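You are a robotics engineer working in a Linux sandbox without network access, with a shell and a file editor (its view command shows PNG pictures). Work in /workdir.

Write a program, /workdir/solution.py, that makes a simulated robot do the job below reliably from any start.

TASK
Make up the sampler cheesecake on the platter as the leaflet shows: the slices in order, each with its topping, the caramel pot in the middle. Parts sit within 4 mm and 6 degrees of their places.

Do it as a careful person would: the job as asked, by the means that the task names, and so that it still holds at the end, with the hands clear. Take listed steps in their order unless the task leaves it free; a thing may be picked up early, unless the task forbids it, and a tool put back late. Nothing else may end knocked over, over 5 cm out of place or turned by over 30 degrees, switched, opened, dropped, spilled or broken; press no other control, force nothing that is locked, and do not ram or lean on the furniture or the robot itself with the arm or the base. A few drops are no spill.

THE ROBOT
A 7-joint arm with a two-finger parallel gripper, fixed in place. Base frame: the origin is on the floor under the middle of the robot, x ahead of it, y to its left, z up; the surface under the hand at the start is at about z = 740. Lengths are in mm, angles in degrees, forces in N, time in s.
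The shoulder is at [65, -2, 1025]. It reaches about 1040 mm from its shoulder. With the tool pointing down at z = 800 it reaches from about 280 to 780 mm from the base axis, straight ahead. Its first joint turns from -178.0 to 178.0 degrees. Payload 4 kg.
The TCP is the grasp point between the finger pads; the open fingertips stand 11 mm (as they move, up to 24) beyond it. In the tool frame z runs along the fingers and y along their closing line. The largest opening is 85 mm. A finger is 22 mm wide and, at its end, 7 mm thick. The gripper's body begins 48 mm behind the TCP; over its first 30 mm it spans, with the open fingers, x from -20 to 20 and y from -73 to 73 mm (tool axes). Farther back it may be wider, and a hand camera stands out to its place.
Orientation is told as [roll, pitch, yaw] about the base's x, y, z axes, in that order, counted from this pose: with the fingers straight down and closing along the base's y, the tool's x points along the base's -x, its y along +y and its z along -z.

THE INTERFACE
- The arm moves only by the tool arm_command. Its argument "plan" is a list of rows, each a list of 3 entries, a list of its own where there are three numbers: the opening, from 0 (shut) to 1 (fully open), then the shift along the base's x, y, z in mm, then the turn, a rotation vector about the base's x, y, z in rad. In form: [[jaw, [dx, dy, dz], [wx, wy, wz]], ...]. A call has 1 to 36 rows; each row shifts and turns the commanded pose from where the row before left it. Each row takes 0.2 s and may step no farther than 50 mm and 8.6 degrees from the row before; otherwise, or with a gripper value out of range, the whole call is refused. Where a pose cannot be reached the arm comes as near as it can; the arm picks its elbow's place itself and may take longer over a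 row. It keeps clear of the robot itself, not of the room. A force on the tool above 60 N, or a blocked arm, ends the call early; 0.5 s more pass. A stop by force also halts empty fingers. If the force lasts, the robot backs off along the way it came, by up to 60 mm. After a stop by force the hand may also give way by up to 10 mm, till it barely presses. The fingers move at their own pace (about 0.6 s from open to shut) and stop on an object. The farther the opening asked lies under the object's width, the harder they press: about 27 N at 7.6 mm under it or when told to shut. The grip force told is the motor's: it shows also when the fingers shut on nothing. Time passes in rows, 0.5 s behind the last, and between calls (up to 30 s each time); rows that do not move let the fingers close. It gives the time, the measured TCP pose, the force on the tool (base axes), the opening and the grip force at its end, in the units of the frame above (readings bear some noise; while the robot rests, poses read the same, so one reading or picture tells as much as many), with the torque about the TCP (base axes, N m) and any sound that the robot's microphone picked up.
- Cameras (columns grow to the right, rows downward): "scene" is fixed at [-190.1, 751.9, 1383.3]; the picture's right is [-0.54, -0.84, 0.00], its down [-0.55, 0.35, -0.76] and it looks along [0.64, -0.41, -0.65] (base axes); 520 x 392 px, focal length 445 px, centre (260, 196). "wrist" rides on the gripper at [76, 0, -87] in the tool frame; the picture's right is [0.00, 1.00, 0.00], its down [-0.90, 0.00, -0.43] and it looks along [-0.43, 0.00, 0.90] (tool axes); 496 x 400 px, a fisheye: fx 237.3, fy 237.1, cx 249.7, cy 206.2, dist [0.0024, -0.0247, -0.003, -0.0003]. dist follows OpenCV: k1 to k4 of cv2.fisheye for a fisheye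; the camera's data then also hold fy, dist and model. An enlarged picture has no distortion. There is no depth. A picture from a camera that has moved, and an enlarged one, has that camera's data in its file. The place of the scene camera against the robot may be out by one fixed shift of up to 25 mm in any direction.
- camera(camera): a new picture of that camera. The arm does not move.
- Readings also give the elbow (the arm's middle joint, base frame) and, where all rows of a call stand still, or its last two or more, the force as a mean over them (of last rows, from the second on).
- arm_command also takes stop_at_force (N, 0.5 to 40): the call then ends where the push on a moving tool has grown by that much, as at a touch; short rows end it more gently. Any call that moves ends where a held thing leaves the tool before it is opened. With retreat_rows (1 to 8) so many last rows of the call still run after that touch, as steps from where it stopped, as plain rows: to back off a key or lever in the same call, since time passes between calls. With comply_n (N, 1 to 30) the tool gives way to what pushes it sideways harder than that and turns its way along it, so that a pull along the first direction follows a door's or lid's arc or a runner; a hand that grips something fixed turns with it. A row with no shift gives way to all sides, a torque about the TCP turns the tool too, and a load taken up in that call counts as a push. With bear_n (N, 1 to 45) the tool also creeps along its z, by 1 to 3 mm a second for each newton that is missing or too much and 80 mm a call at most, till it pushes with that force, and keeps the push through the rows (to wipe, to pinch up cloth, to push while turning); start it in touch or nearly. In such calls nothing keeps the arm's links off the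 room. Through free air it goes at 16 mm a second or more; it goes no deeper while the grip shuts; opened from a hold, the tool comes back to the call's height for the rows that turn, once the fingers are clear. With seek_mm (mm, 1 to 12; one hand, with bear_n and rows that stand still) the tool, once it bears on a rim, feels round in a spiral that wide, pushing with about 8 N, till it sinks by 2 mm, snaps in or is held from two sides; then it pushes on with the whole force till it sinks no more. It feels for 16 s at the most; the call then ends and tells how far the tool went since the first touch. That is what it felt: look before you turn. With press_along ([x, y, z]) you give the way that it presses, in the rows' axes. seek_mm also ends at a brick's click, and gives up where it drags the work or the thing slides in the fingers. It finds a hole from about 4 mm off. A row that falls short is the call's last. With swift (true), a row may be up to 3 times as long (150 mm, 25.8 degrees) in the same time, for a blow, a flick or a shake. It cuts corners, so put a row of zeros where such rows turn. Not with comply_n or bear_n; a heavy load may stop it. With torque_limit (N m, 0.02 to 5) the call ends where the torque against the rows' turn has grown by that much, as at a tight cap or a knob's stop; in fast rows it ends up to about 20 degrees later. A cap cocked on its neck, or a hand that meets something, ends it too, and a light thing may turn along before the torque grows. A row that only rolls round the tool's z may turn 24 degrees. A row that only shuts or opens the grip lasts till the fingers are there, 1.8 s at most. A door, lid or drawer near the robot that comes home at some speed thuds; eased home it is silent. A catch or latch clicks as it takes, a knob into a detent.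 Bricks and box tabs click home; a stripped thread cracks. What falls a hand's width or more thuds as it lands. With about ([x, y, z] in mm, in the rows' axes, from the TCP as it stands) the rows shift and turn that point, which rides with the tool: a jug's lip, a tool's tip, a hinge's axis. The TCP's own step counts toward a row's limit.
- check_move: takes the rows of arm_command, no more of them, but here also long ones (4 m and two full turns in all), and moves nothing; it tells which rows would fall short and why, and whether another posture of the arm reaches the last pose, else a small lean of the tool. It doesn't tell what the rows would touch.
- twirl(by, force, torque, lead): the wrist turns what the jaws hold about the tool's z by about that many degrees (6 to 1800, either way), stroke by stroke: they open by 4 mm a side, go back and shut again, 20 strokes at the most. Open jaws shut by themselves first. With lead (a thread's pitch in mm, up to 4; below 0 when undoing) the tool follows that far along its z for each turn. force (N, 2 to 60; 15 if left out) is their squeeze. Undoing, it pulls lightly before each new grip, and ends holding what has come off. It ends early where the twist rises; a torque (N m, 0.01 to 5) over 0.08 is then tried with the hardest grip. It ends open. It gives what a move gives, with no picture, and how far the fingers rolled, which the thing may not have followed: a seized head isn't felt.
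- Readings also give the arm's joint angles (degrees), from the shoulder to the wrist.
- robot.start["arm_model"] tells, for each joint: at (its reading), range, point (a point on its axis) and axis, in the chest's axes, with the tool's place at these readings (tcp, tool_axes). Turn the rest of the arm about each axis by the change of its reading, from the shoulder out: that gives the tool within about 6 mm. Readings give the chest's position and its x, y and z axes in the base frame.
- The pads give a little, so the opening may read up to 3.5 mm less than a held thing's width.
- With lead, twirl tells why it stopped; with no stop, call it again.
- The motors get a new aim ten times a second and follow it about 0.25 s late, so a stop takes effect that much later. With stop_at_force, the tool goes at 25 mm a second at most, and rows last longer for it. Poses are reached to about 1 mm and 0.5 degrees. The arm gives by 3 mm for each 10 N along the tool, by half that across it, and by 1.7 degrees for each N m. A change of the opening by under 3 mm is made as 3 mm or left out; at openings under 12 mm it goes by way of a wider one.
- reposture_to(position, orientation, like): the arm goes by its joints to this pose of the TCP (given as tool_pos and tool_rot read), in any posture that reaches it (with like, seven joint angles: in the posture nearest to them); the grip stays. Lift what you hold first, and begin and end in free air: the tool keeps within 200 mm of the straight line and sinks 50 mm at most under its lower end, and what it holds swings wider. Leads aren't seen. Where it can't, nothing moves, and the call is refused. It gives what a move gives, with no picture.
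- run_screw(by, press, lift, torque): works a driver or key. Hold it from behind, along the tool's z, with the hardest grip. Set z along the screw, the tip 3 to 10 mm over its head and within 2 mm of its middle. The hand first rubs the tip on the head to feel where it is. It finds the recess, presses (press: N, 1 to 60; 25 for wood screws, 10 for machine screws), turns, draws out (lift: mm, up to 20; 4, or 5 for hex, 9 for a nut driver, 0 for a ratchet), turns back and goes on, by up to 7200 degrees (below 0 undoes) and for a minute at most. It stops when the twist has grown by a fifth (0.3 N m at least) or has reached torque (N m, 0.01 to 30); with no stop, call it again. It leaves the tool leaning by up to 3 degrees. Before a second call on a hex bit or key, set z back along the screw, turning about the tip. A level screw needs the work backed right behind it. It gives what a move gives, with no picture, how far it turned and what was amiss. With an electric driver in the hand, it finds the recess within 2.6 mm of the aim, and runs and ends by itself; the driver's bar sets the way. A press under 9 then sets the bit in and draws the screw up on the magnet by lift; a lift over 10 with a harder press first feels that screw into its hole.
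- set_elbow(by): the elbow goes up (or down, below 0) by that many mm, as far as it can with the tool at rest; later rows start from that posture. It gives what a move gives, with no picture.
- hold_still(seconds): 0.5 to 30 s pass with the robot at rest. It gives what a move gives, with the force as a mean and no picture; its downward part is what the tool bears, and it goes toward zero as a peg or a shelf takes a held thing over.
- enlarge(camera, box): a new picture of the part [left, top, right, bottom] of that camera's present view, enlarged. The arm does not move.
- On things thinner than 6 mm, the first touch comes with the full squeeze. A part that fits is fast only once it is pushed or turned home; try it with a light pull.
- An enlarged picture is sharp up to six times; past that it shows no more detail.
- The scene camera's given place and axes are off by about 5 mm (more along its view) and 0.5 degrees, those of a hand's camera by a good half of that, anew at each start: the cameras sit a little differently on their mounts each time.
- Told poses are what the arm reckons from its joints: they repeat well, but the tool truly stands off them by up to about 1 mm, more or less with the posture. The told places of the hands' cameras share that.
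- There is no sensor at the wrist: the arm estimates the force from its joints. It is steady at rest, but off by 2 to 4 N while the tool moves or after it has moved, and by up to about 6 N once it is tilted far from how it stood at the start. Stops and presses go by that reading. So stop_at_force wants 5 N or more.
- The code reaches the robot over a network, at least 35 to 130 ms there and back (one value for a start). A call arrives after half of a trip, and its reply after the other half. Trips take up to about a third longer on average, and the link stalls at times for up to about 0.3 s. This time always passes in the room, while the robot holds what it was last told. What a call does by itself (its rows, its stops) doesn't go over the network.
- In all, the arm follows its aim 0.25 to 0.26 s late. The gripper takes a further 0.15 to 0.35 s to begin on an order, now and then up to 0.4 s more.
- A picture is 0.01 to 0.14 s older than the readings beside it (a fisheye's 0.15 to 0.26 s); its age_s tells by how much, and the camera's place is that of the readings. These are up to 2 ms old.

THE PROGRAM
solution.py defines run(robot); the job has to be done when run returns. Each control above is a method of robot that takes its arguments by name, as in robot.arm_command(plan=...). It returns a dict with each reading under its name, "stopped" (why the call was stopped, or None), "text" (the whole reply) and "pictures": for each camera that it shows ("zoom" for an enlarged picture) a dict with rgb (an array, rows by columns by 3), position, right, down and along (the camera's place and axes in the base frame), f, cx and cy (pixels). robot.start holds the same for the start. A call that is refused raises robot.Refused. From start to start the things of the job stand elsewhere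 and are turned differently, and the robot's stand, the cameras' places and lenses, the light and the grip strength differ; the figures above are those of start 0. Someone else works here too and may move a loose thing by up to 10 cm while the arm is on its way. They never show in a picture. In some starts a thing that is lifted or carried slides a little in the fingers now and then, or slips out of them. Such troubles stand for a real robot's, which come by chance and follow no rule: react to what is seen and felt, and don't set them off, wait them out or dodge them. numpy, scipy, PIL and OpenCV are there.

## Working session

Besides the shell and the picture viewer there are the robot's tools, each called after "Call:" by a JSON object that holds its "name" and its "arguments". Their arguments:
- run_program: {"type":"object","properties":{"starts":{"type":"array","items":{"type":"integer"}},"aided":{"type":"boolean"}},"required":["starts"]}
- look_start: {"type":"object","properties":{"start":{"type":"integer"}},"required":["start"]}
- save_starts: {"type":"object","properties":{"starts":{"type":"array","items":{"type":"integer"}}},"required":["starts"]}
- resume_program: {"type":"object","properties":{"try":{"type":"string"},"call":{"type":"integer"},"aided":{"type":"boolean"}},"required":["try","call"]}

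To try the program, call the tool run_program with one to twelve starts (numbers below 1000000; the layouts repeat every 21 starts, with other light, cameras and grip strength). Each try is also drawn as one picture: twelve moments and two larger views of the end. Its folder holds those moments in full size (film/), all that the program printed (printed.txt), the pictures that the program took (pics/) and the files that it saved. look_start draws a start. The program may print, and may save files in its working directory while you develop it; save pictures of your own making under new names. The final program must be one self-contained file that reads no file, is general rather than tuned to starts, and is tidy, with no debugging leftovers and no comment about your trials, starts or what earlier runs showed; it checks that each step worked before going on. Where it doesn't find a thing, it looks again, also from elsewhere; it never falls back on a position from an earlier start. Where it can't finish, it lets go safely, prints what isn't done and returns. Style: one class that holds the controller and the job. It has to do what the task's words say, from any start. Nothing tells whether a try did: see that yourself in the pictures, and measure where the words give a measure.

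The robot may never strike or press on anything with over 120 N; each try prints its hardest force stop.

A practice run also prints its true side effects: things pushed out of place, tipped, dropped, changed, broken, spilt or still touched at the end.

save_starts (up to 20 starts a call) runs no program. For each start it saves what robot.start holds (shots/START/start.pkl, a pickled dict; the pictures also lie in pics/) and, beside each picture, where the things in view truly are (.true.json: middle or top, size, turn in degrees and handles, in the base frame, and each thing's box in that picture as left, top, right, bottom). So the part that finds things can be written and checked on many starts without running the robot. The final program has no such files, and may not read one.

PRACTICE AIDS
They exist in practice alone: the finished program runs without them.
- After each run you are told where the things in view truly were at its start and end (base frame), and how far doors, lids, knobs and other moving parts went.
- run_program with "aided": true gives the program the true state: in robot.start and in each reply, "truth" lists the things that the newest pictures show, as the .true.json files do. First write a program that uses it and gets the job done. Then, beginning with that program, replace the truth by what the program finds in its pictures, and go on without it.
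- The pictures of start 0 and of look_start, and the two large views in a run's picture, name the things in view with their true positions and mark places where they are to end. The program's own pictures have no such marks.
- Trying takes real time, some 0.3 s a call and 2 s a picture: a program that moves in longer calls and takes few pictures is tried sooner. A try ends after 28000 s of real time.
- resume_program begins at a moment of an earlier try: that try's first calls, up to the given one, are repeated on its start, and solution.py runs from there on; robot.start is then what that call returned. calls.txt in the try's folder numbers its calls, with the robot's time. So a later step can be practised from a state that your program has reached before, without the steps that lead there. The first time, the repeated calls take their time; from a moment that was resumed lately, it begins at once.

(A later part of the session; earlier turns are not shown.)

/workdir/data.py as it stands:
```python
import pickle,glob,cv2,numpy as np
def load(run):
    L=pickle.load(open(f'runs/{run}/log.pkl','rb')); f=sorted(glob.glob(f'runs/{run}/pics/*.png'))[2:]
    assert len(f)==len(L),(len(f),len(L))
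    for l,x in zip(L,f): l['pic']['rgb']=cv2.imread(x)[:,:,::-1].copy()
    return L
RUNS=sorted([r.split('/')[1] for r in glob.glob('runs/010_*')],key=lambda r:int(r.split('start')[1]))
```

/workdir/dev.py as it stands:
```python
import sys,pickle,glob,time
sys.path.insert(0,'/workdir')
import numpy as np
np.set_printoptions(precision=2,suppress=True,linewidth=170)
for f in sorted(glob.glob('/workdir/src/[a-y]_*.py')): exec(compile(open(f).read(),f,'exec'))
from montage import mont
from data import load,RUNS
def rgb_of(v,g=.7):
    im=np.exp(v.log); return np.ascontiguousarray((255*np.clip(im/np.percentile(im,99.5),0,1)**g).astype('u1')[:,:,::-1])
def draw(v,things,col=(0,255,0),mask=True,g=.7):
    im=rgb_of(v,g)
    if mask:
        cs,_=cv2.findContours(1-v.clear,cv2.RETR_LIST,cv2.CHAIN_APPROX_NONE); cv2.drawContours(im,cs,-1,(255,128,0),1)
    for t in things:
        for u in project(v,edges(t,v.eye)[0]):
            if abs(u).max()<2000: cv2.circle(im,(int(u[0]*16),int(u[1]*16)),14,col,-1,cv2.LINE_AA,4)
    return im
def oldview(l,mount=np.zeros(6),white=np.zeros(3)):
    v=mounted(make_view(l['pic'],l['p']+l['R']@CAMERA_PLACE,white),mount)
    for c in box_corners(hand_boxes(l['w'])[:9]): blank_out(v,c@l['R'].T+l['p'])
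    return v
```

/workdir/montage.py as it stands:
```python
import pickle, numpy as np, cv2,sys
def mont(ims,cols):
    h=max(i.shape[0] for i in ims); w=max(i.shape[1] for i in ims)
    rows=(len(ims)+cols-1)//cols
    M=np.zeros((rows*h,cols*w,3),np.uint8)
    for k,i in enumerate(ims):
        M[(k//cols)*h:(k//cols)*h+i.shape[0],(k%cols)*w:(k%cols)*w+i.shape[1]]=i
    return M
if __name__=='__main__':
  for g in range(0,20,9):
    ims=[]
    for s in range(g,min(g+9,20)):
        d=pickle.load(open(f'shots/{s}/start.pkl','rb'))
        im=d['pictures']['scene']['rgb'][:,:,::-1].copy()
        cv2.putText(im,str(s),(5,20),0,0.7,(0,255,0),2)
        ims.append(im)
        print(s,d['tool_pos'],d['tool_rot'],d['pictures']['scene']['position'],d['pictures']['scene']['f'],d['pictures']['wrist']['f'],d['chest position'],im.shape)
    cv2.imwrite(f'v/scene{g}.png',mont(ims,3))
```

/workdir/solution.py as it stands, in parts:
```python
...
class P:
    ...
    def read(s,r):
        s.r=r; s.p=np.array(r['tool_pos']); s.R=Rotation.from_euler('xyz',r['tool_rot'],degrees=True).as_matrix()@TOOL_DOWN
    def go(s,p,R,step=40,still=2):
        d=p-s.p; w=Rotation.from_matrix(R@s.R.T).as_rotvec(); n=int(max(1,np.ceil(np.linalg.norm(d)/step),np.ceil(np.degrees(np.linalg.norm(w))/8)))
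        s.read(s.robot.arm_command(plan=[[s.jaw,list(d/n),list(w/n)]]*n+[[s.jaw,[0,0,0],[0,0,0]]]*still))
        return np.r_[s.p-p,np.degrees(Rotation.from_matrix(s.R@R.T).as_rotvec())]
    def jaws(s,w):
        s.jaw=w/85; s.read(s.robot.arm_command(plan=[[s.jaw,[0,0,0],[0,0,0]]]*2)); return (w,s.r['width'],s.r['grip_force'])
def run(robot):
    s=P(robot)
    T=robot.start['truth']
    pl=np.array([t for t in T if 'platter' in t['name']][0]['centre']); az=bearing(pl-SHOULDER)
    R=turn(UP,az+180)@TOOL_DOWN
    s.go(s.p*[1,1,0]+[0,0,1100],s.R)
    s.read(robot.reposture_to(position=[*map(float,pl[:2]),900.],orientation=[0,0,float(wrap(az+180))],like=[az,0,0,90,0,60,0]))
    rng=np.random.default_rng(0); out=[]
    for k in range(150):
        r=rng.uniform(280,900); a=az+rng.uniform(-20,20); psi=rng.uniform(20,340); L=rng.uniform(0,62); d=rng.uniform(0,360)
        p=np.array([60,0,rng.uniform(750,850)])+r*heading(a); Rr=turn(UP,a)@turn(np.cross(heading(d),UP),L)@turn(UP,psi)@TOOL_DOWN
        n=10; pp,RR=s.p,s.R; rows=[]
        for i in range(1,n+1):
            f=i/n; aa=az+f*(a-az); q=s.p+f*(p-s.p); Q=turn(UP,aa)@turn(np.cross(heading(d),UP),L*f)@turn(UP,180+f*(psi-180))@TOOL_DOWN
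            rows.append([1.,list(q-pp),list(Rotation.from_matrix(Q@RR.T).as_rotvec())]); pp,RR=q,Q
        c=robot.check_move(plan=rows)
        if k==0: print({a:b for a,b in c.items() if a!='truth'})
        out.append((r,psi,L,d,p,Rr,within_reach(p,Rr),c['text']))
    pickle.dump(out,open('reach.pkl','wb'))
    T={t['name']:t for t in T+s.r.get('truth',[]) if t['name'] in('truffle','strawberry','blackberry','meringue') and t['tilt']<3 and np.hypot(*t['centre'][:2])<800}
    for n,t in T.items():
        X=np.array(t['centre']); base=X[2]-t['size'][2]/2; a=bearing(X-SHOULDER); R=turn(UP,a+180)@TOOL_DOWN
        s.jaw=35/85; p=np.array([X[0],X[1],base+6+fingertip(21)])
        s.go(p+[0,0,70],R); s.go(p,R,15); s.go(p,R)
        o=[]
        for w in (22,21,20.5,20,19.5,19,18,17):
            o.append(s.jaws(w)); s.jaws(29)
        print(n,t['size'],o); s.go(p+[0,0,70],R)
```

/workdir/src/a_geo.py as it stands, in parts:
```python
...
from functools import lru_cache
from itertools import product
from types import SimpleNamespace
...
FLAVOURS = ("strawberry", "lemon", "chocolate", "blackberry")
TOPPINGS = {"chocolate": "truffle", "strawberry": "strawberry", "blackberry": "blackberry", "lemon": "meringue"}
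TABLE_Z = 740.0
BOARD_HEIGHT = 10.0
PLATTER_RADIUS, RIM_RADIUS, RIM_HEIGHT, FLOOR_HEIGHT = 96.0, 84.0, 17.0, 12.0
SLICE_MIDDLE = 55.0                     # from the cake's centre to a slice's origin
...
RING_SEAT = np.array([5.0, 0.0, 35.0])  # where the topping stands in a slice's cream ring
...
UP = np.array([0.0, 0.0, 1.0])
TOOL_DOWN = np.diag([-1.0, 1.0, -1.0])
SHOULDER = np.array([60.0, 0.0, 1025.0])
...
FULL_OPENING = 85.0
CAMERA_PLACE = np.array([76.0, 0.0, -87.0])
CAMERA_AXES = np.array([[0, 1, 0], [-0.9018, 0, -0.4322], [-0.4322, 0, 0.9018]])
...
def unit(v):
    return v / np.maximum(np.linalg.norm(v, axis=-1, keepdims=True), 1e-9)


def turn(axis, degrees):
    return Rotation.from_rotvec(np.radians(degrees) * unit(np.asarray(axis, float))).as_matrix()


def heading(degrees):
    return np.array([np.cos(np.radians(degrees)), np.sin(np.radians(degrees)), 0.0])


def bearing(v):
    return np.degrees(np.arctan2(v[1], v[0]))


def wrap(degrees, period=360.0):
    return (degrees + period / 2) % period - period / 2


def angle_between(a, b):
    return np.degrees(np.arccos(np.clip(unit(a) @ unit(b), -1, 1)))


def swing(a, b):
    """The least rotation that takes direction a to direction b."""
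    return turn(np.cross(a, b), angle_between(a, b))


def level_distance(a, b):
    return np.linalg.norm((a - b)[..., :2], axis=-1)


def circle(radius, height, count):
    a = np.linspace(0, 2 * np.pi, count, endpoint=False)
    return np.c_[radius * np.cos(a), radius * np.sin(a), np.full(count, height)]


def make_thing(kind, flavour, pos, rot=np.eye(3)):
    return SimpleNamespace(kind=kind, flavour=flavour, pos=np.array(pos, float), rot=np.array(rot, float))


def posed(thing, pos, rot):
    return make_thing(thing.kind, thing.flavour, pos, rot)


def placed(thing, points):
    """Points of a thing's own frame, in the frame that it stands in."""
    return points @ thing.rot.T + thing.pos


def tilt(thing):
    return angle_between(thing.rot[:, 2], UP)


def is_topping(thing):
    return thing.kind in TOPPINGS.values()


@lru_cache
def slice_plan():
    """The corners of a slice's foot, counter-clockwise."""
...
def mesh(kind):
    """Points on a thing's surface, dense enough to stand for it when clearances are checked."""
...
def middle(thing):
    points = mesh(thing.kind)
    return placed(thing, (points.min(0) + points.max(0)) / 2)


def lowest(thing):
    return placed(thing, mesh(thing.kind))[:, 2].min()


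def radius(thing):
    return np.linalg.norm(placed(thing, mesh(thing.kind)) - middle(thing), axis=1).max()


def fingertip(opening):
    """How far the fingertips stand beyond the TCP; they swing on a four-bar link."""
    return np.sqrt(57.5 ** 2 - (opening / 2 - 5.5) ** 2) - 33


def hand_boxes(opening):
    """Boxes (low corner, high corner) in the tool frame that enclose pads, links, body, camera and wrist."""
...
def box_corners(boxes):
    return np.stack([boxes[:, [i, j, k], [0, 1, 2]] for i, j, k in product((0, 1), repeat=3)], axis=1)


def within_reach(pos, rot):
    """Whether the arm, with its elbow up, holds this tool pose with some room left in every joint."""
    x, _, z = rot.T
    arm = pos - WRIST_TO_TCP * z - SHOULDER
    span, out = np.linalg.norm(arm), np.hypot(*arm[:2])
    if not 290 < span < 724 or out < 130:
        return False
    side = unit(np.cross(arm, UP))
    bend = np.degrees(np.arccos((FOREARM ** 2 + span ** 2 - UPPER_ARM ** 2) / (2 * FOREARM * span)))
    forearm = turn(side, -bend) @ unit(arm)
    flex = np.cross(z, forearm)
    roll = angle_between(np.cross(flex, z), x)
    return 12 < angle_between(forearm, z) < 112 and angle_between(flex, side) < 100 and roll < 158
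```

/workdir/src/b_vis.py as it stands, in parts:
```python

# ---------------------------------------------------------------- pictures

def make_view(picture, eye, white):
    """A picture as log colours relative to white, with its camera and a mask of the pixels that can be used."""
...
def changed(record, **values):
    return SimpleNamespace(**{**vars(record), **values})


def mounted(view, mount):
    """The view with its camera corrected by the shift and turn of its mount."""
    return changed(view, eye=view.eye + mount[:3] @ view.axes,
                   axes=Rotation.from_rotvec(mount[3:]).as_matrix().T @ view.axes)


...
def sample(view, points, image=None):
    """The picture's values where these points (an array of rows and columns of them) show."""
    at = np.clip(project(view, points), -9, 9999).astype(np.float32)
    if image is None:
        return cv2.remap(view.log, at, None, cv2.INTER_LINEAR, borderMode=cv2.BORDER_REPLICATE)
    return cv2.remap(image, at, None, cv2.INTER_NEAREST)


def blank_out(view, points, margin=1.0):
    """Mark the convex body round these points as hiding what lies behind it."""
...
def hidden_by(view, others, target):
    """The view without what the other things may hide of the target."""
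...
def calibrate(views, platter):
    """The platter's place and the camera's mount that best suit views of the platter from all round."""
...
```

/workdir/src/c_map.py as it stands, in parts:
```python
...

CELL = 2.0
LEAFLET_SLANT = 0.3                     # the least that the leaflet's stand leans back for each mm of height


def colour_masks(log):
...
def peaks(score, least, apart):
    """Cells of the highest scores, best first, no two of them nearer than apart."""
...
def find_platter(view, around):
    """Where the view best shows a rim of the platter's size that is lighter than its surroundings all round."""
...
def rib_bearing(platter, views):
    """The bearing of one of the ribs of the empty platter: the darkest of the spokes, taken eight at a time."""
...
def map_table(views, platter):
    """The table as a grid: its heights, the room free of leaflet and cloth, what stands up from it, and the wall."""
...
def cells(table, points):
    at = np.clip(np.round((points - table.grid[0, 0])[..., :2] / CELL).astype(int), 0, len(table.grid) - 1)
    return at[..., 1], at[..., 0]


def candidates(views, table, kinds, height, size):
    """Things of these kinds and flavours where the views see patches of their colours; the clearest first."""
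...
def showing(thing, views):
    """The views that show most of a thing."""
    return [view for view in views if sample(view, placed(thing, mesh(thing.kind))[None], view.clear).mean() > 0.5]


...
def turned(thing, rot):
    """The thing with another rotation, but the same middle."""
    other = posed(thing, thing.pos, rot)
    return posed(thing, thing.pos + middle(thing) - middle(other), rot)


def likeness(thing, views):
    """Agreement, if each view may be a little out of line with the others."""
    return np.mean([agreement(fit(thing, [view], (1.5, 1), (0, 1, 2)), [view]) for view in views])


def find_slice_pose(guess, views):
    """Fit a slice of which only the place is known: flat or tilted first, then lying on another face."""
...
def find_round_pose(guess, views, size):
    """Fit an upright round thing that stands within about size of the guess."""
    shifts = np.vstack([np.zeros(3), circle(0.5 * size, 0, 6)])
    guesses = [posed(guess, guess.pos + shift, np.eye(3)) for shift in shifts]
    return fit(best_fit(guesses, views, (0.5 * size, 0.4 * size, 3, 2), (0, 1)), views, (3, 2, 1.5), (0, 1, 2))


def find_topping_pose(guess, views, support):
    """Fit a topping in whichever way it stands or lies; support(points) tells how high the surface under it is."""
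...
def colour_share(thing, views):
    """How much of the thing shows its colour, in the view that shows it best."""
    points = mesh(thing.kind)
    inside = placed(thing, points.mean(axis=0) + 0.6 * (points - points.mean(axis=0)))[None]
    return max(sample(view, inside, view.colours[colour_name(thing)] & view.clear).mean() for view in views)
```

```bash
cd /workdir && cat > src/d_plan.py <<'EOF'

# ---------------------------------------------------------------- holds and paths

GAP = 4.0                               # between an open pad and the thing
HOVER = 50.0                            # how far above a grip the hand looks before it goes down
CARRY_Z = 812.0                         # the lowest that hand and load go on their way
MOST_LEAN = 62.0
BOX_MARGINS = np.array([0, 0.5, 2, 4] * 2 + [4, 8, 8])
GRIPS = {                               # the point between the pads, how deep it may lie, how far under the width to shut
    "slice": (np.array([3.0, 0, 23]), (10, 5), 2.5),
    "pot": (np.array([0.0, 0, 45]), (6.5, 5), 2.5),
    "topping": (np.array([0.0, 0, 11]), (4.5, 3), 2.0),
}


def grip_data(thing):
    return GRIPS["topping" if is_topping(thing) else thing.kind]


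def grip_width(held):
    """The width between the pads of a thing whose pose is given in the tool frame."""
    return np.ptp(mesh(held.kind) @ held.rot[1])


def centred(held):
    across = placed(held, mesh(held.kind))[:, 1]
    return posed(held, held.pos - [0, (across.min() + across.max()) / 2, 0], held.rot)


def seen_from(thing, pos, rot):
    return posed(thing, (thing.pos - pos) @ rot, rot.T @ thing.rot)


def carried(held, pos, rot):
    return posed(held, pos + rot @ held.pos, rot @ held.rot)


def tool_pose(held, thing):
    """The pose of the tool when what it holds stands as the thing does."""
    rot = thing.rot @ held.rot.T
    return thing.pos - rot @ held.pos, rot


def way_out(rot):
    """The direction along the pads that is nearest to straight up."""
    return unit(UP - rot[2, 1] * rot[:, 1])


def holds(thing):
    """The ways to hold a thing, each as a penalty and the thing's pose in the tool frame."""
    anchor, depths, _ = grip_data(thing)
    spins = (0, 180, 67.5, -67.5, 112.5, -112.5) if thing.kind == "slice" else range(0, 360, 15)
    for spin, slant in product(spins, range(-180, 180, 6)):
        rot = turn(heading(90), slant) @ TOOL_DOWN @ turn(UP, spin)
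        up = rot @ thing.rot[2]
        if -up[2] < np.cos(np.radians(MOST_LEAN)) or (abs(up[1]) > 0.3 and thing.kind != "slice"):
            continue
        tip = fingertip(grip_width(posed(thing, anchor, rot)))
        for depth, aside in product(depths, (0, -5, 5)):
            held = centred(posed(thing, [aside, 0, tip - depth] - rot @ anchor, rot))
            yield 0.08 * abs(slant) + 0.4 * abs(aside) + 2 * (depth < depths[0]), held


def resting_sides(held, thing):
    """Groups of directions of a thing's frame that may point down when it is set aside, the most useful first."""
    if held.kind == "slice":
        flanks = [heading(112.5), heading(-112.5)]
    else:
        flanks = [unit(sign * np.cross(held.rot[1], UP) + 0.15 * UP) for sign in (-1, 1)]
    return [-UP], flanks if tilt(thing) > 125 else [], [-thing.rot[2]]


def resting(held, down, spot):
    """The thing on a spot of the table, with this direction of its own frame pointing down."""
    thing = posed(held, spot, swing(down, -UP))
    return posed(thing, 2 * spot - [*middle(thing)[:2], lowest(thing)], thing.rot)


def polar(pos, rot):
    """A tool pose as distance, bearing, height, lean and twist; in these terms straight paths suit the arm."""
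    facing = bearing(pos - SHOULDER)
    own = turn(UP, -facing) @ rot
    lean = swing(-UP, own[:, 2])
    twist = bearing((lean.T @ own @ TOOL_DOWN)[:, 0]) % 360
    return np.r_[level_distance(pos, SHOULDER), facing, pos[2], Rotation.from_matrix(lean).as_rotvec(), twist]


def from_polar(values):
    distance, facing, height, *lean, twist = values
    rot = turn(UP, facing) @ Rotation.from_rotvec(lean).as_matrix() @ turn(UP, twist) @ TOOL_DOWN
    return SHOULDER * [1, 1, 0] + distance * heading(facing) + height * UP, rot


def sweep(start, end):
    """Tool poses in short steps from one pose to another."""
    a, b = polar(*start), polar(*end)
    turning = abs(b[1] - a[1]) + abs(b[6] - a[6]) + np.degrees(np.linalg.norm(b[3:6] - a[3:6]))
    count = int(max(np.linalg.norm(end[0] - start[0]) / 30, turning / 7.5)) + 2
    return [from_polar(values) for values in np.linspace(a, b, count)]


def camera_pose(eye, lean, twist=180.0):
    """The tool pose that puts the camera at eye; with a lean of 25 and no other twist it looks straight down."""
    rot = turn(UP, bearing(eye - SHOULDER) + twist) @ turn(heading(90), lean) @ TOOL_DOWN
    return eye - rot @ CAMERA_PLACE, rot


def camera_ray(pos, rot, target):
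    """From the hand's camera to the target: to the right, down and ahead in the picture."""
    return CAMERA_AXES @ ((target - pos) @ rot - CAMERA_PLACE)
EOF
cat > src/e_job.py <<'EOF'

# ---------------------------------------------------------------- the controller and the job

class SamplerCake:
    """Keeps track of the things on the table, and moves them to their slots on the platter one by one.

    A step that fails raises RuntimeError; the hand then backs off, looks the table over again and carries on.
    """

    def __init__(self, robot):
        self.robot = robot
        self.read(robot.start)
        self.opening = FULL_OPENING
        self.white, self.mount = np.zeros(3), np.zeros(6)
        self.centre = self.platter = self.table = None
        self.loose = []
        self.held = None                # in the tool frame
        parts = [("slice", flavour) for flavour in FLAVOURS] + [("pot", "caramel")]
        parts += [(kind, flavour) for flavour, kind in TOPPINGS.items()]
        self.slots = [SimpleNamespace(kind=kind, flavour=flavour, sector=sector, thing=None) for kind, flavour in parts
                      for sector in ([0] if kind == "pot" else range(FLAVOURS.index(flavour), 8, 4))]

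    # ------------------------------------------------------------ moving

    def read(self, reply):
        self.pos = np.array(reply["tool_pos"], float)
        self.rot = Rotation.from_euler("xyz", reply["tool_rot"], degrees=True).as_matrix() @ TOOL_DOWN
        self.width, self.squeeze = reply["width"], reply["grip_force"]

    def follow(self, poses, step=40.0, **options):
        """Go through these tool poses along straight lines, and come to rest."""
        jaw, rows, (pos, rot) = self.opening / FULL_OPENING, [], (self.pos, self.rot)
        for next_pos, next_rot in poses:
            shift, spin = next_pos - pos, Rotation.from_matrix(next_rot @ rot.T).as_rotvec()
            count = int(max(np.linalg.norm(shift) / step, np.degrees(np.linalg.norm(spin)) / 8.2)) + 1
            rows += [[jaw, (shift / count).tolist(), (spin / count).tolist()]] * count
            pos, rot = next_pos, next_rot
        rows += [[jaw, [0, 0, 0], [0, 0, 0]]] * 2
        for first in range(0, len(rows), 36):
            reply = self.robot.arm_command(plan=rows[first:first + 36], **options)
            self.read(reply)
            if reply["stopped"]:
                raise RuntimeError(f"the arm stopped: {reply['stopped']}")
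        if np.linalg.norm(self.pos - pos) > 8:
            raise RuntimeError("the arm fell short")

    def settle(self, pos, rot):
        """Take out what a move has left of its error."""
        for _ in range(4):
            error = Rotation.from_matrix(rot @ self.rot.T).as_rotvec()
            if np.linalg.norm(pos - self.pos) < 0.45 and np.degrees(np.linalg.norm(error)) < 0.45:
                break
            self.follow([(self.pos + 0.7 * (pos - self.pos), Rotation.from_rotvec(0.7 * error).as_matrix() @ self.rot)])

    def set_opening(self, opening):
        self.opening = opening
        self.follow([])

    def travel(self, pos, rot):
        """Go to a pose over everything that is on the table, as low as that is safe."""
        cloud, here = self.obstacles(), (self.pos, self.rot)
        own = box_corners(hand_boxes(self.width)).reshape(-1, 3)
        if self.held:
            own = np.vstack([own, placed(self.held, mesh(self.held.kind))])
        inward = from_polar([500, bearing(self.pos + pos - 2 * SHOULDER), max(self.pos[2], pos[2]), 0, 0, 0, 180])
        for route in (sweep(here, (pos, rot)), sweep(here, inward) + sweep(inward, (pos, rot))):
            for floor in CARRY_Z + np.array([0, 15, 50]):
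                path = [(p + max(0, floor - p[2] - (own @ r[2]).min()) * UP, r) for p, r in route]
                if all(within_reach(*pose, 6) and self.clearance(*pose, self.opening, cloud, self.held) > 4
                       for pose in path[1:-1]):
                    return self.follow(path + [(pos, rot)])
        raise RuntimeError("there is no clear way for the hand")

    def unwind(self):
        """Rise, and take the posture that all paths start from: elbow up, wrist in the middle of its range."""
        self.follow([(self.pos * [1, 1, 0] + 1100 * UP, self.rot)])
        facing = float(bearing(self.centre - SHOULDER))
        pos, rot = camera_pose(SHOULDER + 400 * heading(facing) + 150 * UP, 25)
        orientation = Rotation.from_matrix(rot @ TOOL_DOWN).as_euler("xyz", degrees=True)
        self.read(self.robot.reposture_to(position=pos.tolist(), orientation=orientation.tolist(),
                                          like=[facing, 0, 0, 90, 0, 60, 0]))

    # ------------------------------------------------------------ what is where

    def seated(self):
        return [slot.thing for slot in self.slots if slot.thing]

    def others(self, thing=None):
        return [other for other in self.loose + self.seated() if other is not thing]

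    def obstacles(self, but=None):
        """Points on everything that the hand has to keep clear of."""
        if not self.table:
            return np.zeros((0, 3))
        return np.vstack([self.table.clutter] + [placed(t, mesh(t.kind)) for t in self.others(but) + [self.platter]])

    def support(self, points):
        """The height of table, board or platter under these points."""
        if not self.table:
            return np.full(points.shape[:-1], TABLE_Z)
        out = level_distance(points, self.platter.pos)
        return np.select([out < RIM_RADIUS, out < PLATTER_RADIUS], [TABLE_Z + FLOOR_HEIGHT, TABLE_Z + RIM_HEIGHT],
                         self.table.height[cells(self.table, points)])

    def headroom(self, pos, rot, opening):
        """How far the hand stays from the surface under it and from the wall."""
        corners = box_corners(hand_boxes(opening)) @ rot.T + pos
        gaps = corners[..., 2] - self.support(corners)
        if self.table:
            gaps = np.minimum(gaps, self.table.wall - corners @ self.table.right)
        return (gaps.min(axis=1) - BOX_MARGINS).min()

    def clearance(self, pos, rot, opening, cloud, load=None):
        """How far the hand, and its load if one is given, stay from everything."""
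        boxes, margins = hand_boxes(opening), BOX_MARGINS
        if load:
            points = placed(load, mesh(load.kind))
            boxes, margins = np.vstack([boxes, [[points.min(axis=0), points.max(axis=0)]]]), np.r_[margins, 0]
        near = (cloud - pos) @ rot
        near = near[np.all((near > boxes[:, 0].min(axis=0) - 20) & (near < boxes[:, 1].max(axis=0) + 20), axis=1)]
        outside = np.maximum(np.maximum(boxes[:, :1] - near, near - boxes[:, 1:]), 0)
        gaps = np.sqrt(np.einsum("ijk,ijk->ij", outside, outside).min(axis=1, initial=400))
        return min((gaps - margins).min(), self.headroom(pos, rot, opening))

    def slice_under(self, slot):
        return next(other.thing for other in self.slots if other.kind == "slice" and other.sector == slot.sector)

    def seat(self, slot):
        """The pose that the leaflet gives a slot's part."""
        pos, rot = self.platter.pos + FLOOR_HEIGHT * UP, np.eye(3)
        if slot.kind == "slice":
            rot = self.platter.rot @ turn(UP, 45 * slot.sector)
            pos = pos + SLICE_MIDDLE * rot[:, 0]
        elif slot.kind != "pot":
            pos = placed(self.slice_under(slot), RING_SEAT)
        return make_thing(slot.kind, slot.flavour, pos, rot)

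    def wanted(self, thing):
        """How many more things like this one are to be found."""
        same = [slot for slot in self.slots if alike(slot, thing) and not slot.thing]
        return len(same) - bool(self.held and alike(self.held, thing))

    # ------------------------------------------------------------ looking

    def picture(self, box, show_load=False):
        """A part of the hand camera's view, without the fingers and what they hold."""
        picture = self.robot.enlarge(camera="wrist", box=[int(side) for side in box])["pictures"]["zoom"]
        view = mounted(make_view(picture, self.pos + self.rot @ CAMERA_PLACE, self.white), self.mount)
        for corners in box_corners(hand_boxes(self.width)[:9]):
            blank_out(view, corners @ self.rot.T + self.pos)
        if self.held and not show_load:
            blank_out(view, placed(carried(self.held, self.pos, self.rot), mesh(self.held.kind)), 2)
        return view

    def look_at(self, thing, margin=12.0, show_load=False):
        lens, ray = self.robot.start["pictures"]["wrist"], camera_ray(self.pos, self.rot, middle(thing))
        spot = lens["f"] * np.arccos(unit(ray)[2]) * unit(ray[:2]) + [lens["cx"], lens["cy"]]
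        half = max(40, lens["f"] * np.arctan((radius(thing) + margin) / np.linalg.norm(ray)))
        return self.picture(np.clip(np.r_[spot - half, spot + half], 0, 2 * lens["rgb"].shape[1::-1]), show_load)

    def look_round(self, thing, margin=12.0):
        """Close views of a thing from three sides, as far apart as the arm and the room allow."""
        target, cloud, stations = middle(thing), self.obstacles(), []
        for side in bearing(target - SHOULDER) + np.arange(0, 360, 30):
            eye = target + 140 * heading(side) + 215 * UP
            for pose in (camera_pose(eye, lean) for lean in (0, -12, 12, 25, 38)):
                if -0.6 < unit(camera_ray(*pose, target))[1] < -0.05 and within_reach(*pose) \
                        and self.clearance(*pose, self.opening, cloud, self.held) > 8:
                    stations.append((eye, pose))
                    break
        if len(stations) < 3:
            raise RuntimeError(f"the hand can't get round the {name(thing)}")
        three = max(combinations(stations, 3), key=lambda s: np.cross(s[1][0] - s[0][0], s[2][0] - s[0][0])[2].round())
        views = []
        for _, pose in three:
            self.travel(*pose)
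            views.append(self.look_at(thing, margin))
        return views

    def sight_platter(self):
        """Find the platter from high up: from over where it last was, or else from elsewhere."""
        last = (self.platter.pos if self.platter else self.centre) - SHOULDER
        for distance, aside in ((np.hypot(*last[:2]) - 70, 0), (300, -30), (300, 30)):
            self.travel(*camera_pose(SHOULDER + distance * heading(bearing(last) + aside) + 125 * UP, 25))
            view = self.picture(OVERVIEW)
            platter = fit(find_platter(view, view.eye), [view], (6, 4, 3, 2), (0, 1))
            if agreement(platter, [view]) > 0.35:
                return platter, view
        raise RuntimeError("the platter isn't to be seen")

    def calibrate_camera(self):
        """Learn the light, and how the camera sits on the hand, from views of the empty platter from all round."""
        platter, view = self.sight_platter()
        wood = np.median(sample(view, placed(platter, circle(PLATTER_RADIUS + 10, 0, 100))[None])[0], axis=0)
        self.white = self.white + wood - WOOD_TO_WHITE
        views, target, facing = [view], middle(platter), bearing(platter.pos - SHOULDER)
        for twist, lean, distance in ((180, 20, 330), (90, 0, 240), (30, 0, 240), (180, 0, 240), (270, 0, 240),
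                                      (330, 0, 240)):
            rot = turn(UP, facing + twist) @ turn(heading(90), lean) @ TOOL_DOWN
            pos = target - rot @ (CAMERA_PLACE + distance * CAMERA_AXES[2])
            if within_reach(pos, rot):
                self.travel(pos, rot)
                views.append(self.look_at(platter))
        platter, mount = calibrate(views, platter)
        views = [mounted(view, mount) for view in views]
        if len(views) < 5 or min(agreement(platter, [view]) for view in views) < 0.4:
            raise RuntimeError("the views of the platter don't agree")
        self.platter = posed(platter, platter.pos, turn(UP, rib_bearing(platter, views[1:]) + 22.5))
        self.mount = mount

    def locate_platter(self):
        """Measure the platter's pose anew; what is on it goes along."""
        old, (platter, _) = self.platter, self.sight_platter()
        if level_distance(platter.pos, old.pos) > 3:
            self.shift_platter(posed(old, platter.pos, old.rot))
        views = self.look_round(self.platter)
        bare = [hidden_by(view, self.seated(), self.platter) for view in views]
        platter = fit(self.platter, bare, (3, 2, 1.5, 1), (0, 1))
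        spin = wrap(rib_bearing(platter, views) + 22.5 - bearing(platter.rot[:, 0]), 45)
        self.shift_platter(posed(platter, platter.pos, turn(UP, spin) @ platter.rot))
        return views

    def shift_platter(self, platter):
        for slot in self.slots:
            if slot.thing:
                slot.thing = carried(seen_from(slot.thing, self.platter.pos, self.platter.rot), platter.pos, platter.rot)
        self.platter = platter

    def survey(self):
        """Map the table from above, and find and measure the parts that are still to go on the platter."""
        frame, out = turn(UP, bearing(self.centre - SHOULDER)), level_distance(self.centre, SHOULDER)
        stations = [(max(out - 210, 310), aside) for aside in (-310, -155, 0, 155, 310)]
        stations += [(out + 10, aside) for aside in (300, 100, -100, -300)]
        views = []
        for ahead, aside in stations:
            self.travel(*camera_pose(SHOULDER + frame @ [ahead, aside, 125], 25))
            views.append(self.picture(SURVEY))
        self.table = map_table(views, self.platter)
        if not self.seated():
            spin = 45 * np.round((bearing(self.table.right) - bearing(self.platter.rot[:, 0])) / 45)
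            self.platter.rot = turn(UP, spin) @ self.platter.rot
        for view, thing in product(views, self.seated() + [self.platter]):
            blank_out(view, placed(thing, mesh(thing.kind)), 3)
        known, self.loose = self.loose, []
        for small, height, size in ((False, 35, 24), (True, 16, 8)):
            kinds = {(slot.kind, slot.flavour) for slot in self.slots if is_topping(slot) == small and self.wanted(slot)}
            for guess in candidates(views, self.table, sorted(kinds), height, size):
                if self.adopt(guess, showing(guess, views) or views, known):
                    for view in views:
                        blank_out(view, placed(self.loose[-1], mesh(guess.kind)), 3)

    def adopt(self, guess, far_views, known):
        """Add a thing to the loose ones if it is wanted, and if a close look bears the guess out."""
        if sum(alike(guess, other) for other in self.loose) >= self.wanted(guess):
            return False
        if guess.kind == "slice":
            guess = find_slice_pose(guess, far_views)
        else:
            guess = find_round_pose(guess, far_views, 8 if is_topping(guess) else 16)
        same = [other for other in known if alike(guess, other) and level_distance(middle(guess), middle(other)) < 4]
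        thing = same[0] if same else self.inspect(guess)
        if thing:
            self.loose.append(thing)
        return bool(thing)

    def inspect(self, guess):
        """A thing's pose from close views, or None if it isn't there."""
        views = [hidden_by(view, self.others(guess), guess) for view in self.look_round(guess)]
        if is_topping(guess):
            thing = find_topping_pose(guess, views, self.support)
        else:
            thing = fit(guess, views, (5, 4, 3, 2, 1.5, 1, 1))
            if agreement(thing, views) < 0.55:
                thing = find_slice_pose(guess, views) if guess.kind == "slice" else find_round_pose(guess, views, 16)
        if likeness(thing, views) < 0.5 or colour_share(thing, views) < 0.25:
            return None
        return fit(at_rest(thing), views, (1.5, 1), (0, 1))

    def confirm(self, thing, view):
        """A thing's pose, refined by one view; it has to be about where it is thought to be."""
        views = [hidden_by(view, self.others(thing), thing)]
        found = fit(thing, views, (3, 2, 1.5, 1, 0.7), (0, 1, 5) if thing.kind == "slice" else (0, 1))
        if agreement(found, views) < 0.42 or level_distance(found.pos, thing.pos) > 4:
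            raise RuntimeError(f"the {name(thing)} isn't where it was")
        return found

    def check_hold(self):
        """See that the thing is still between the fingers, and how it sits there now."""
        if self.squeeze < 1:
            raise RuntimeError(f"the {name(self.held)} is out of the fingers")
        view = self.look_at(carried(self.held, self.pos, self.rot), show_load=True)
        views = [changed(view, eye=(view.eye - self.pos) @ self.rot, axes=view.axes @ self.rot)]
        self.held = find_held_pose(self.held, views)

    # ------------------------------------------------------------ planning

    def cost(self, held, thing, cloud):
        """How awkward it is for the hand to take or leave a thing at this pose; infinite if it can't be done."""
        (pos, rot), width = tool_pose(held, thing), grip_width(held)
        way, lean = way_out(rot), angle_between(rot[:, 2], -UP)
        if lean > MOST_LEAN or self.headroom(pos, rot, width) < 1 \
                or not (within_reach(pos, rot) and within_reach(pos + (HOVER + 15) * way, rot)):
            return np.inf
        room = np.inf
        for back, opening in ((0, width), (0, width + 2 * GAP), (20, width + 2 * GAP), (HOVER, width + 2 * GAP)):
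            room = min(room, self.clearance(pos + back * way, rot, opening, cloud))
            if room < 1:
                return np.inf
        return 8 / room + lean / 20 + (abs(polar(pos, rot)[6] - 180) / 90) ** 2

    def seats(self, held, slot):
        """The poses in which a thing may be let go on its seat, with penalties."""
        seat = self.seat(slot)
        for spin, drop in product([0] if slot.kind == "slice" else range(0, 360, 30), drops(held)):
            yield drop, posed(seat, seat.pos + drop * UP, turn(UP, spin) @ seat.rot)

    def rests(self, held, downs, spots):
        """The poses in which a thing may be let go on a free spot, with penalties; a topping rights itself a little."""
        for down, slack, drop in product(downs, (0, 8, 16) if is_topping(held) else (0,), drops(held)):
            down = turn(np.cross(down, held.rot[2]), min(slack, angle_between(down, held.rot[2]))) @ down
            for spot in spots:
                thing = resting(held, down, spot + drop * UP)
                if self.headroom(*tool_pose(held, thing), grip_width(held)) < 1:
                    break
                for spin in range(0, 360, 30):
                    yield drop + 0.3 * slack, turned(thing, turn(UP, spin) @ thing.rot)

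    def free_spots(self, but=None):
        """The roomiest level spots of the table in easy reach."""
        table = self.table
        free = table.room > 0
        free[cells(table, self.obstacles(but))] = False
        free &= level_distance(table.grid, self.platter.pos) > PLATTER_RADIUS
        room = CELL * ndimage.distance_transform_edt(free) * (abs(level_distance(table.grid, SHOULDER) - 560) < 110)
        return [np.r_[table.grid[cell][:2], table.height[cell]] for cell in islice(peaks(room, 45, 120), 3)]

    def best_goal(self, held, goals, cloud):
        rated = [(penalty + self.cost(held, goal, cloud), goal) for penalty, goal in goals]
        return min(rated, key=lambda pair: pair[0], default=(np.inf, None))

    def stages(self, thing, slot, spots):
        """Where a held thing may go, best first: to its seat, or else to a free spot for a better hold."""
        yield lambda held: self.seats(held, slot)
        for k in range(3):
            yield lambda held: self.rests(held, resting_sides(held, thing)[k], spots)

    def choose_hold(self, thing, slot):
        """The hold that brings a thing nearest to its seat, or None if it can't be taken."""
        cloud = self.obstacles(thing)
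        options = [(penalty + self.cost(held, thing, cloud), held) for penalty, held in holds(thing)]
        options = sorted((option for option in options if option[0] < np.inf), key=lambda option: option[0])
        for goals in self.stages(thing, slot, self.free_spots(thing)):
            plans = ((cost + self.best_goal(held, goals(held), cloud)[0], held) for cost, held in options)
            plans = list(islice((plan for plan in plans if plan[0] < np.inf), 10))
            if plans:
                return min(plans, key=lambda plan: plan[0])[1]
        return None

    def choose_goal(self, slot):
        """Where the held thing is to be let go, and whether that is its seat."""
        for stage, goals in enumerate(self.stages(self.taken, slot, self.free_spots())):
            cost, goal = self.best_goal(self.held, goals(self.held), self.obstacles())
            if cost < np.inf:
                return goal, stage == 0
        raise RuntimeError(f"there is no way to set the {name(self.held)} down")

    # ------------------------------------------------------------ handling

    def take(self, slot):
        """Pick up a part for this slot."""
        for thing in [thing for thing in self.loose if alike(thing, slot)]:
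            held = self.choose_hold(thing, slot)
            if held:
                break
        else:
            raise RuntimeError(f"no {name(slot)} can be taken")
        self.loose = [other for other in self.loose if other is not thing]
        width = grip_width(held)
        pos, rot = tool_pose(held, thing)
        above = HOVER * way_out(rot)
        self.opening = width + 2 * GAP
        self.loose.append(thing)
        self.travel(pos + above, rot)
        self.loose.pop()
        thing = self.confirm(thing, self.look_at(thing))
        pos, rot = tool_pose(held, thing)
        self.follow([(pos + above, rot), (pos, rot)], stop_at_force=8)
        thing = self.confirm(thing, self.look_at(thing))
        self.settle(*tool_pose(held, thing))
        self.grip(width - grip_data(thing)[2])
        self.held, self.taken = centred(seen_from(thing, self.pos, self.rot)), thing
        self.follow([(self.pos + above, self.rot)], 15)

    def grip(self, opening):
        """Shut the fingers just enough to hold soft food without a dent."""
        for _ in range(3):
            self.set_opening(opening)
            if self.squeeze > 2.2:
                return
            self.set_opening(opening + 2 * GAP)
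            opening -= 0.8
        raise RuntimeError("the fingers shut on nothing")

    def put(self, slot):
        """Set the held part on its seat if the hold allows that, or else aside to take it anew."""
        for _ in range(4):
            goal, on_seat = self.choose_goal(slot)
            pos, rot = tool_pose(self.held, goal)
            self.travel(pos + HOVER * way_out(rot), rot)
            before = self.held
            self.check_hold()
            if self.held is before:
                break
        if on_seat:
            goal.pos += self.seat_shift(slot)
        pos, rot = tool_pose(self.held, goal)
        way = way_out(rot)
        self.settle(pos + HOVER * way, rot)
        self.follow([(pos + 5 * way, rot)], stop_at_force=8)
        self.settle(pos + 5 * way, rot)
        self.follow([(pos, rot)], stop_at_force=8)
        self.set_opening(grip_width(self.held) + 2 * GAP)
        self.held = None
        self.follow([(self.pos + HOVER * way, self.rot)], 20)
        if on_seat:
            self.check_seated(slot, goal)
        else:
            thing = self.inspect(goal)
            if not thing:
                raise RuntimeError(f"the {name(goal)} isn't where it was set down")
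            self.loose.insert(0, thing)

    def seat_shift(self, slot):
        """Look at what a part is to stand on, and tell how far its seat is from where it was thought to be."""
        before = self.seat(slot).pos
        if is_topping(slot):
            base = self.slice_under(slot)
            base.pos = self.confirm(base, self.look_at(base)).pos
        else:
            self.shift_platter(self.confirm(self.platter, self.look_at(self.platter)))
        return self.seat(slot).pos - before

    def check_seated(self, slot, goal):
        seat = self.seat(slot)
        thing = self.confirm(posed(goal, seat.pos, goal.rot), self.look_at(goal))
        slot.thing = thing

    # ------------------------------------------------------------ the job

    def make_up(self):
        scene = self.robot.start["pictures"]["scene"]
        view = make_view(scene, scene["position"], self.white)
        self.centre = find_platter(view, view.eye + view.axes[2] * (TABLE_Z - view.eye[2]) / view.axes[2, 2]).pos
        self.unwind()
        stale, setbacks = True, 0
        while setbacks < MOST_SETBACKS:
            slot = next((slot for slot in self.slots if not slot.thing), None)
            try:
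                if stale:
                    if self.platter:
                        self.locate_platter()
                    else:
                        self.calibrate_camera()
                    self.survey()
                    stale = False
                elif not slot:
                    break
                elif self.held:
                    self.put(slot)
                else:
                    self.take(slot)
            except RuntimeError as trouble:
                print(f"Looking again, as {trouble}.")
                stale, setbacks = True, setbacks + 1
                self.back_off()
        self.back_off()

    def back_off(self):
        if self.held and self.squeeze < 1:
            self.held = None
        self.follow([(self.pos + max(0, 870 - self.pos[2]) * way_out(self.rot), self.rot)], 20)


def run(robot):
    SamplerCake(robot).make_up()
EOF
python3 - <<'EOF'
p='/workdir/src/a_geo.py'; s=open(p).read()
s=s.replace("from itertools import product","from itertools import combinations, islice, product")
s=s.replace('''def within_reach(pos, rot):
    """Whether the arm, with its elbow up, holds this tool pose with some room left in every joint."""''','''def within_reach(pos, rot, slack=0.0):
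    """Whether the arm, with its elbow up, holds this tool pose with some room (less the slack) left in every joint."""''')
s=s.replace("if not 290 < span < 724 or out < 130:","if not 290 - 5 * slack < span < 724 + slack or out < 130 - 2 * slack:")
s=s.replace("return 12 < angle_between(forearm, z) < 112 and angle_between(flex, side) < 100 and roll < 158","return 12 - slack < angle_between(forearm, z) < 112 + slack and angle_between(flex, side) < 100 + 2 * slack \\\n        and roll < 158 + slack")
s=s.replace('''@lru_cache
def slice_plan''','''def alike(a, b):
    return (a.kind, a.flavour) == (b.kind, b.flavour)


def name(thing):
    return thing.kind if is_topping(thing) or not thing.flavour else f"{thing.flavour} {thing.kind}"


@lru_cache
def slice_plan''')
open(p,'w').write(s)
p='/workdir/src/c_map.py'; s=open(p).read()
s=s.replace("CELL = 2.0\n","CELL = 2.0\nOVERVIEW, SURVEY = (110, 50, 390, 330), (100, 30, 400, 330)  # parts of the hand camera's picture\nWOOD_TO_WHITE = np.array([-0.41, -0.62, -0.88])\n")
s+='''

def at_rest(thing):
    """The thing as it must stand on a level surface, if it is close to that."""
    axis, lean = thing.rot[:, 2], tilt(thing)
    if lean < (35 if is_topping(thing) else 5):
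        thing = turned(thing, swing(axis, UP) @ thing.rot)
    elif thing.kind != "slice":
        thing = turned(thing, turn(UP, bearing(axis)) @ turn(heading(90), lean))
    gap = min((level - lowest(thing) for level in (TABLE_Z, TABLE_Z + BOARD_HEIGHT)), key=abs)
    return posed(thing, thing.pos + gap * UP, thing.rot) if abs(gap) < 2.5 else thing


def find_held_pose(held, views):
    """How a thing sits in the fingers, from views in the tool frame; the same thing is returned if it hasn't slid."""
    return held
'''
open(p,'w').write(s)
p='/workdir/src/d_plan.py'; s=open(p).read()
s=s.replace('''def grip_width''','''def drops(thing):
    """From how far above a surface a thing may be let go."""
    return (0.5, 1.5, 2.5) if is_topping(thing) else (0.3,)


def grip_width''')
s=s.replace("MOST_LEAN = 62.0\n","MOST_LEAN = 62.0\nMOST_SETBACKS = 4\n")
open(p,'w').write(s)
EOF
cat > src/z_dev.py <<'EOF'

# ---- development only
import pickle, time, traceback
np.set_printoptions(precision=1, suppress=True, linewidth=200)
LOG, TRUTH, EVENTS = [], [], []
class Spy:
    def __init__(s, robot): s.r = robot; s.start = robot.start; s.Refused = robot.Refused; s.last = robot.start; s.n = 0
    def __getattr__(s, k):
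        def call(**a):
            r = getattr(s.r, k)(**a); s.n += 1
            if 'tool_pos' in r: s.last = r
            if k == 'enlarge':
                J = JOB[0]; p = r['pictures']['zoom']
                LOG.append(dict(n=s.n, tag='/'.join(f.name for f in traceback.extract_stack()[-7:-1] if f.name not in ('w', 'picture', 'look_at', '<listcomp>', 'run', 'make_up')), pic={a: b for a, b in p.items() if a != 'rgb'}, p=J.pos, R=J.rot, w=J.width, held=J.held, white=J.white, mount=J.mount, truth=r.get('truth'), t=s.last['time'], platter=J.platter, loose=list(J.loose), seated=J.seated()))
                for t in r.get('truth') or []: TRUTH.append(t)
            if r.get('sound'): say('SOUND', r['sound'])
            if r.get('stopped'): say('STOP', r['stopped'], r.get('contact_force'), r.get('width'), r.get('grip_force'))
            return r
        return call
JOB = []
def say(*a):
    J = JOB[0]; EVENTS.append(' '.join(map(str, (f"[{J.robot.n} p{len(LOG)} t{J.robot.last['time']:.0f}]",) + a)))
def vs_truth(th):
    if not th or not LOG or not LOG[-1]['truth']: return ''
    T = [t for t in LOG[-1]['truth'] if 'board' not in t['name'] and 'cloth' not in t['name'] and (th.kind in t['name'] if th.kind in ('slice', 'pot', 'platter') else th.kind == t['name'])]
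    if not T: return 'no truth'
    t = min(T, key=lambda t: np.linalg.norm(middle(th) - t['centre']))
    return f"d={middle(th) - t['centre']} tilt {tilt(th):.0f}/{t.get('tilt')} " + (f"dyaw {wrap(bearing(th.rot[:, 0]) - t['yaw'], 45 if th.kind == 'platter' else 360):.1f}" if th.kind in ('slice', 'platter') else '')
def hook(nm, after):
    f = getattr(SamplerCake, nm)
    def w(s, *a, **k):
        try: r = f(s, *a, **k)
        except RuntimeError as e:
            say(nm, 'RAISED', e); raise
        after(s, r, *a); return r
    setattr(SamplerCake, nm, w)
_agreement, LAST = agreement, [0]
def agreement(t, v):
    LAST[0] = _agreement(t, v); return LAST[0]
hook('calibrate_camera', lambda s, r: say('calibrated', s.platter.pos, s.mount[:3], np.degrees(s.mount[3:]), vs_truth(s.platter)))
hook('locate_platter', lambda s, r: say('platter', s.platter.pos, vs_truth(s.platter)))
hook('survey', lambda s, r: say('survey', len(s.loose), f'right {bearing(s.table.right):.1f} wall {s.table.wall - s.centre @ s.table.right:.0f}'))
hook('inspect', lambda s, r, g: say('inspect', name(g), g.pos, r and f'tilt {tilt(r):.0f} z {lowest(r):.1f}', f'{LAST[0]:.2f}', vs_truth(r)))
hook('confirm', lambda s, r, t, v: say('   confirm', name(t), (r.pos - t.pos)[:2], f'{wrap(bearing(r.rot[:, 0]) - bearing(t.rot[:, 0])):.1f} a={LAST[0]:.2f}', vs_truth(r)))
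hook('choose_hold', lambda s, r, t, sl: say('hold', name(t), r and (f'slant {angle_between(r.rot[:, 2], -UP):.0f} pos {r.pos} polar {polar(*tool_pose(r, t))[[0, 6]]} lean {angle_between(tool_pose(r, t)[1][:, 2], -UP):.0f}')))
hook('choose_goal', lambda s, r, sl: say('   goal', 'seat' if r[1] else f'ASIDE {r[0].pos} tilt {tilt(r[0]):.0f}', f'polar {polar(*tool_pose(s.held, r[0]))[[0, 6]]} lean {angle_between(tool_pose(s.held, r[0])[1][:, 2], -UP):.0f}'))
hook('grip', lambda s, r, o: say('   grip', f'{o:.1f}', s.width, s.squeeze, s.robot.last['joint angles'][2]))
hook('check_hold', lambda s, r: say('   in hand', s.width, s.squeeze, vs_truth(carried(s.held, s.pos, s.rot))))
hook('set_opening', lambda s, r, o: None)
hook('put', lambda s, r, sl: sl.thing and say('   SEATED', name(sl), (sl.thing.pos - s.seat(sl).pos) @ s.seat(sl).rot, f'{wrap(bearing(sl.thing.rot[:, 0]) - bearing(s.seat(sl).rot[:, 0])):.1f}' * (sl.kind == 'slice')))
def run(robot):
    J = SamplerCake(Spy(robot)); JOB.append(J); t0 = time.time()
    try: J.make_up()
    finally:
        pickle.dump(LOG, open('log.pkl', 'wb')); pickle.dump({k: v for k, v in vars(J).items() if k != 'robot'}, open('state.pkl', 'wb'))
        open('events.txt', 'w').write('\n'.join(EVENTS) + '\n')
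        print(f'seated {len(J.seated())} pictures {len(LOG)} real {time.time() - t0:.0f}s cpu {time.process_time():.0f}s')
EOF
cat > mk.sh <<'EOF'
#!/bin/bash
# mk.sh dev|final
cd /workdir
if [ "$1" = final ]; then cat src/[a-y]_*.py > solution.py; else cat src/*.py > solution.py; fi
python3 -c "import solution" && wc -l solution.py
EOF
chmod +x mk.sh; ./mk.sh dev
```

```text
1270 solution.py
```

Call:
{"name": "run_program", "arguments": {"starts": [2], "aided": true}}

```text
start 2: the program ran to its end; ended at 128 s after 63 calls; force stops 0; side effects: none; picture: runs/014_start2/film.png
truly, at the start (base frame, mm): ribbed platter middle [532.0, 313.0, 748.0], turned 43.0 degrees; strawberry cheesecake slice middle [325.0, 377.0, 771.0], turned 135.0 degrees; lemon cheesecake slice middle [180.0, 408.0, 771.0], turned 154.0 degrees; chocolate cheesecake slice middle [383.0, 615.0, 771.0], turned -36.0 degrees; blackberry cheesecake slice middle [387.0, 439.0, 771.0], turned 135.0 degrees; strawberry cheesecake slice middle [320.0, 505.0, 771.0], turned 135.0 degrees; lemon cheesecake slice middle [460.0, 513.0, 771.0], turned -127.0 degrees; chocolate cheesecake slice middle [255.0, 278.0, 771.0], turned 79.0 degrees; blackberry cheesecake slice middle [234.0, 473.0, 771.0], turned 129.0 degrees; strawberry middle [720.0, 253.0, 763.0], turned -39.0 degrees; meringue middle [706.0, 89.0, 763.0], turned -123.0 degrees; truffle middle [564.0, 47.0, 761.0], turned 34.0 degrees; blackberry middle [507.0, 60.0, 761.0], turned 159.0 degrees; strawberry middle [619.0, 125.0, 763.0], turned -96.0 degrees; meringue middle [668.0, -41.0, 753.0], turned 133.0 degrees; truffle middle [748.0, 150.0, 761.0], turned 43.0 degrees
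truly, at the end (base frame, mm): ribbed platter middle [532.0, 313.0, 748.0], turned 43.0 degrees; strawberry cheesecake slice middle [325.0, 377.0, 771.0], turned 135.0 degrees; lemon cheesecake slice middle [180.0, 408.0, 771.0], turned 154.0 degrees; chocolate cheesecake slice middle [383.0, 615.0, 771.0], turned -36.0 degrees; blackberry cheesecake slice middle [387.0, 439.0, 771.0], turned 135.0 degrees; strawberry cheesecake slice middle [320.0, 505.0, 771.0], turned 135.0 degrees; lemon cheesecake slice middle [460.0, 513.0, 771.0], turned -127.0 degrees; chocolate cheesecake slice middle [255.0, 278.0, 771.0], turned 79.0 degrees; blackberry cheesecake slice middle [234.0, 473.0, 771.0], turned 129.0 degrees; strawberry middle [720.0, 253.0, 763.0], turned -39.0 degrees; truffle middle [564.0, 47.0, 761.0], turned 34.0 degrees; blackberry middle [507.0, 60.0, 761.0], turned 159.0 degrees; strawberry middle [619.0, 125.0, 763.0], turned -96.0 degrees; meringue middle [668.0, -41.0, 753.0], turned 133.0 degrees; blackberry middle [682.0, 214.0, 761.0], turned 134.0 degrees; caramel pot middle [786.0, 71.0, 771.0], turned -72.0 degrees
Looking again, as the views of the platter don't agree.
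Looking again, as the views of the platter don't agree.
Looking again, as the views of the platter don't agree.
Looking again, as the views of the platter don't agree.
seated 0 pictures 28 real 77s cpu 1s
```

```bash
cd /workdir && cat >> dev.py <<'EOF'
import os
def rload(run):
    run=glob.glob(f'runs/{run}*')[0]
    L=pickle.load(open(f'{run}/log.pkl','rb')); f=sorted(glob.glob(f'{run}/pics/*zoom*.png'))
    assert len(f)==len(L),(len(f),len(L))
    for l,x in zip(L,f): l['file']=x
    return L
def rview(l,mount=None,show_load=False):
    pic=dict(l['pic'],rgb=cv2.imread(l['file'])[:,:,::-1].copy())
    v=mounted(make_view(pic,l['p']+l['R']@CAMERA_PLACE,l['white']),l['mount'] if mount is None else mount)
    for c in box_corners(hand_boxes(l['w'])[:9]): blank_out(v,c@l['R'].T+l['p'])
    if l['held'] and not show_load: blank_out(v,placed(carried(l['held'],l['p'],l['R']),mesh(l['held'].kind)),2)
    return v
EOF
ls runs/014_start2/pics | head -5; cat > t12.py <<'EOF'
from dev import *
L=rload('014')[:7]; vs=[rview(l) for l in L]
p=fit(find_platter(vs[0],vs[0].eye),[vs[0]],(6,4,3,2),(0,1)); print(p.pos,agreement(p,[vs[0]]))
p,m=calibrate(vs,p); vs=[mounted(v,m) for v in vs]; print(p.pos,m,[round(agreement(p,[v]),2) for v in vs])
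cv2.imwrite('v/a.png',mont([cv2.resize(draw(v,[p]),(330,300),interpolation=cv2.INTER_AREA) for v in vs],4))
EOF
python3 t12.py
```

```text
000_scene.json
000_scene.png
000_wrist.json
000_wrist.png
005_zoom.json
[527.96 308.32 740.  ] 0.6651344933307496
[529.37 310.08 740.  ] [ 0.27  1.68 -2.73  0.01 -0.   -0.  ] [np.float64(0.73), np.float64(0.71), np.float64(0.23), np.float64(0.22), np.float64(0.66), np.float64(0.19), np.float64(0.2)]
```

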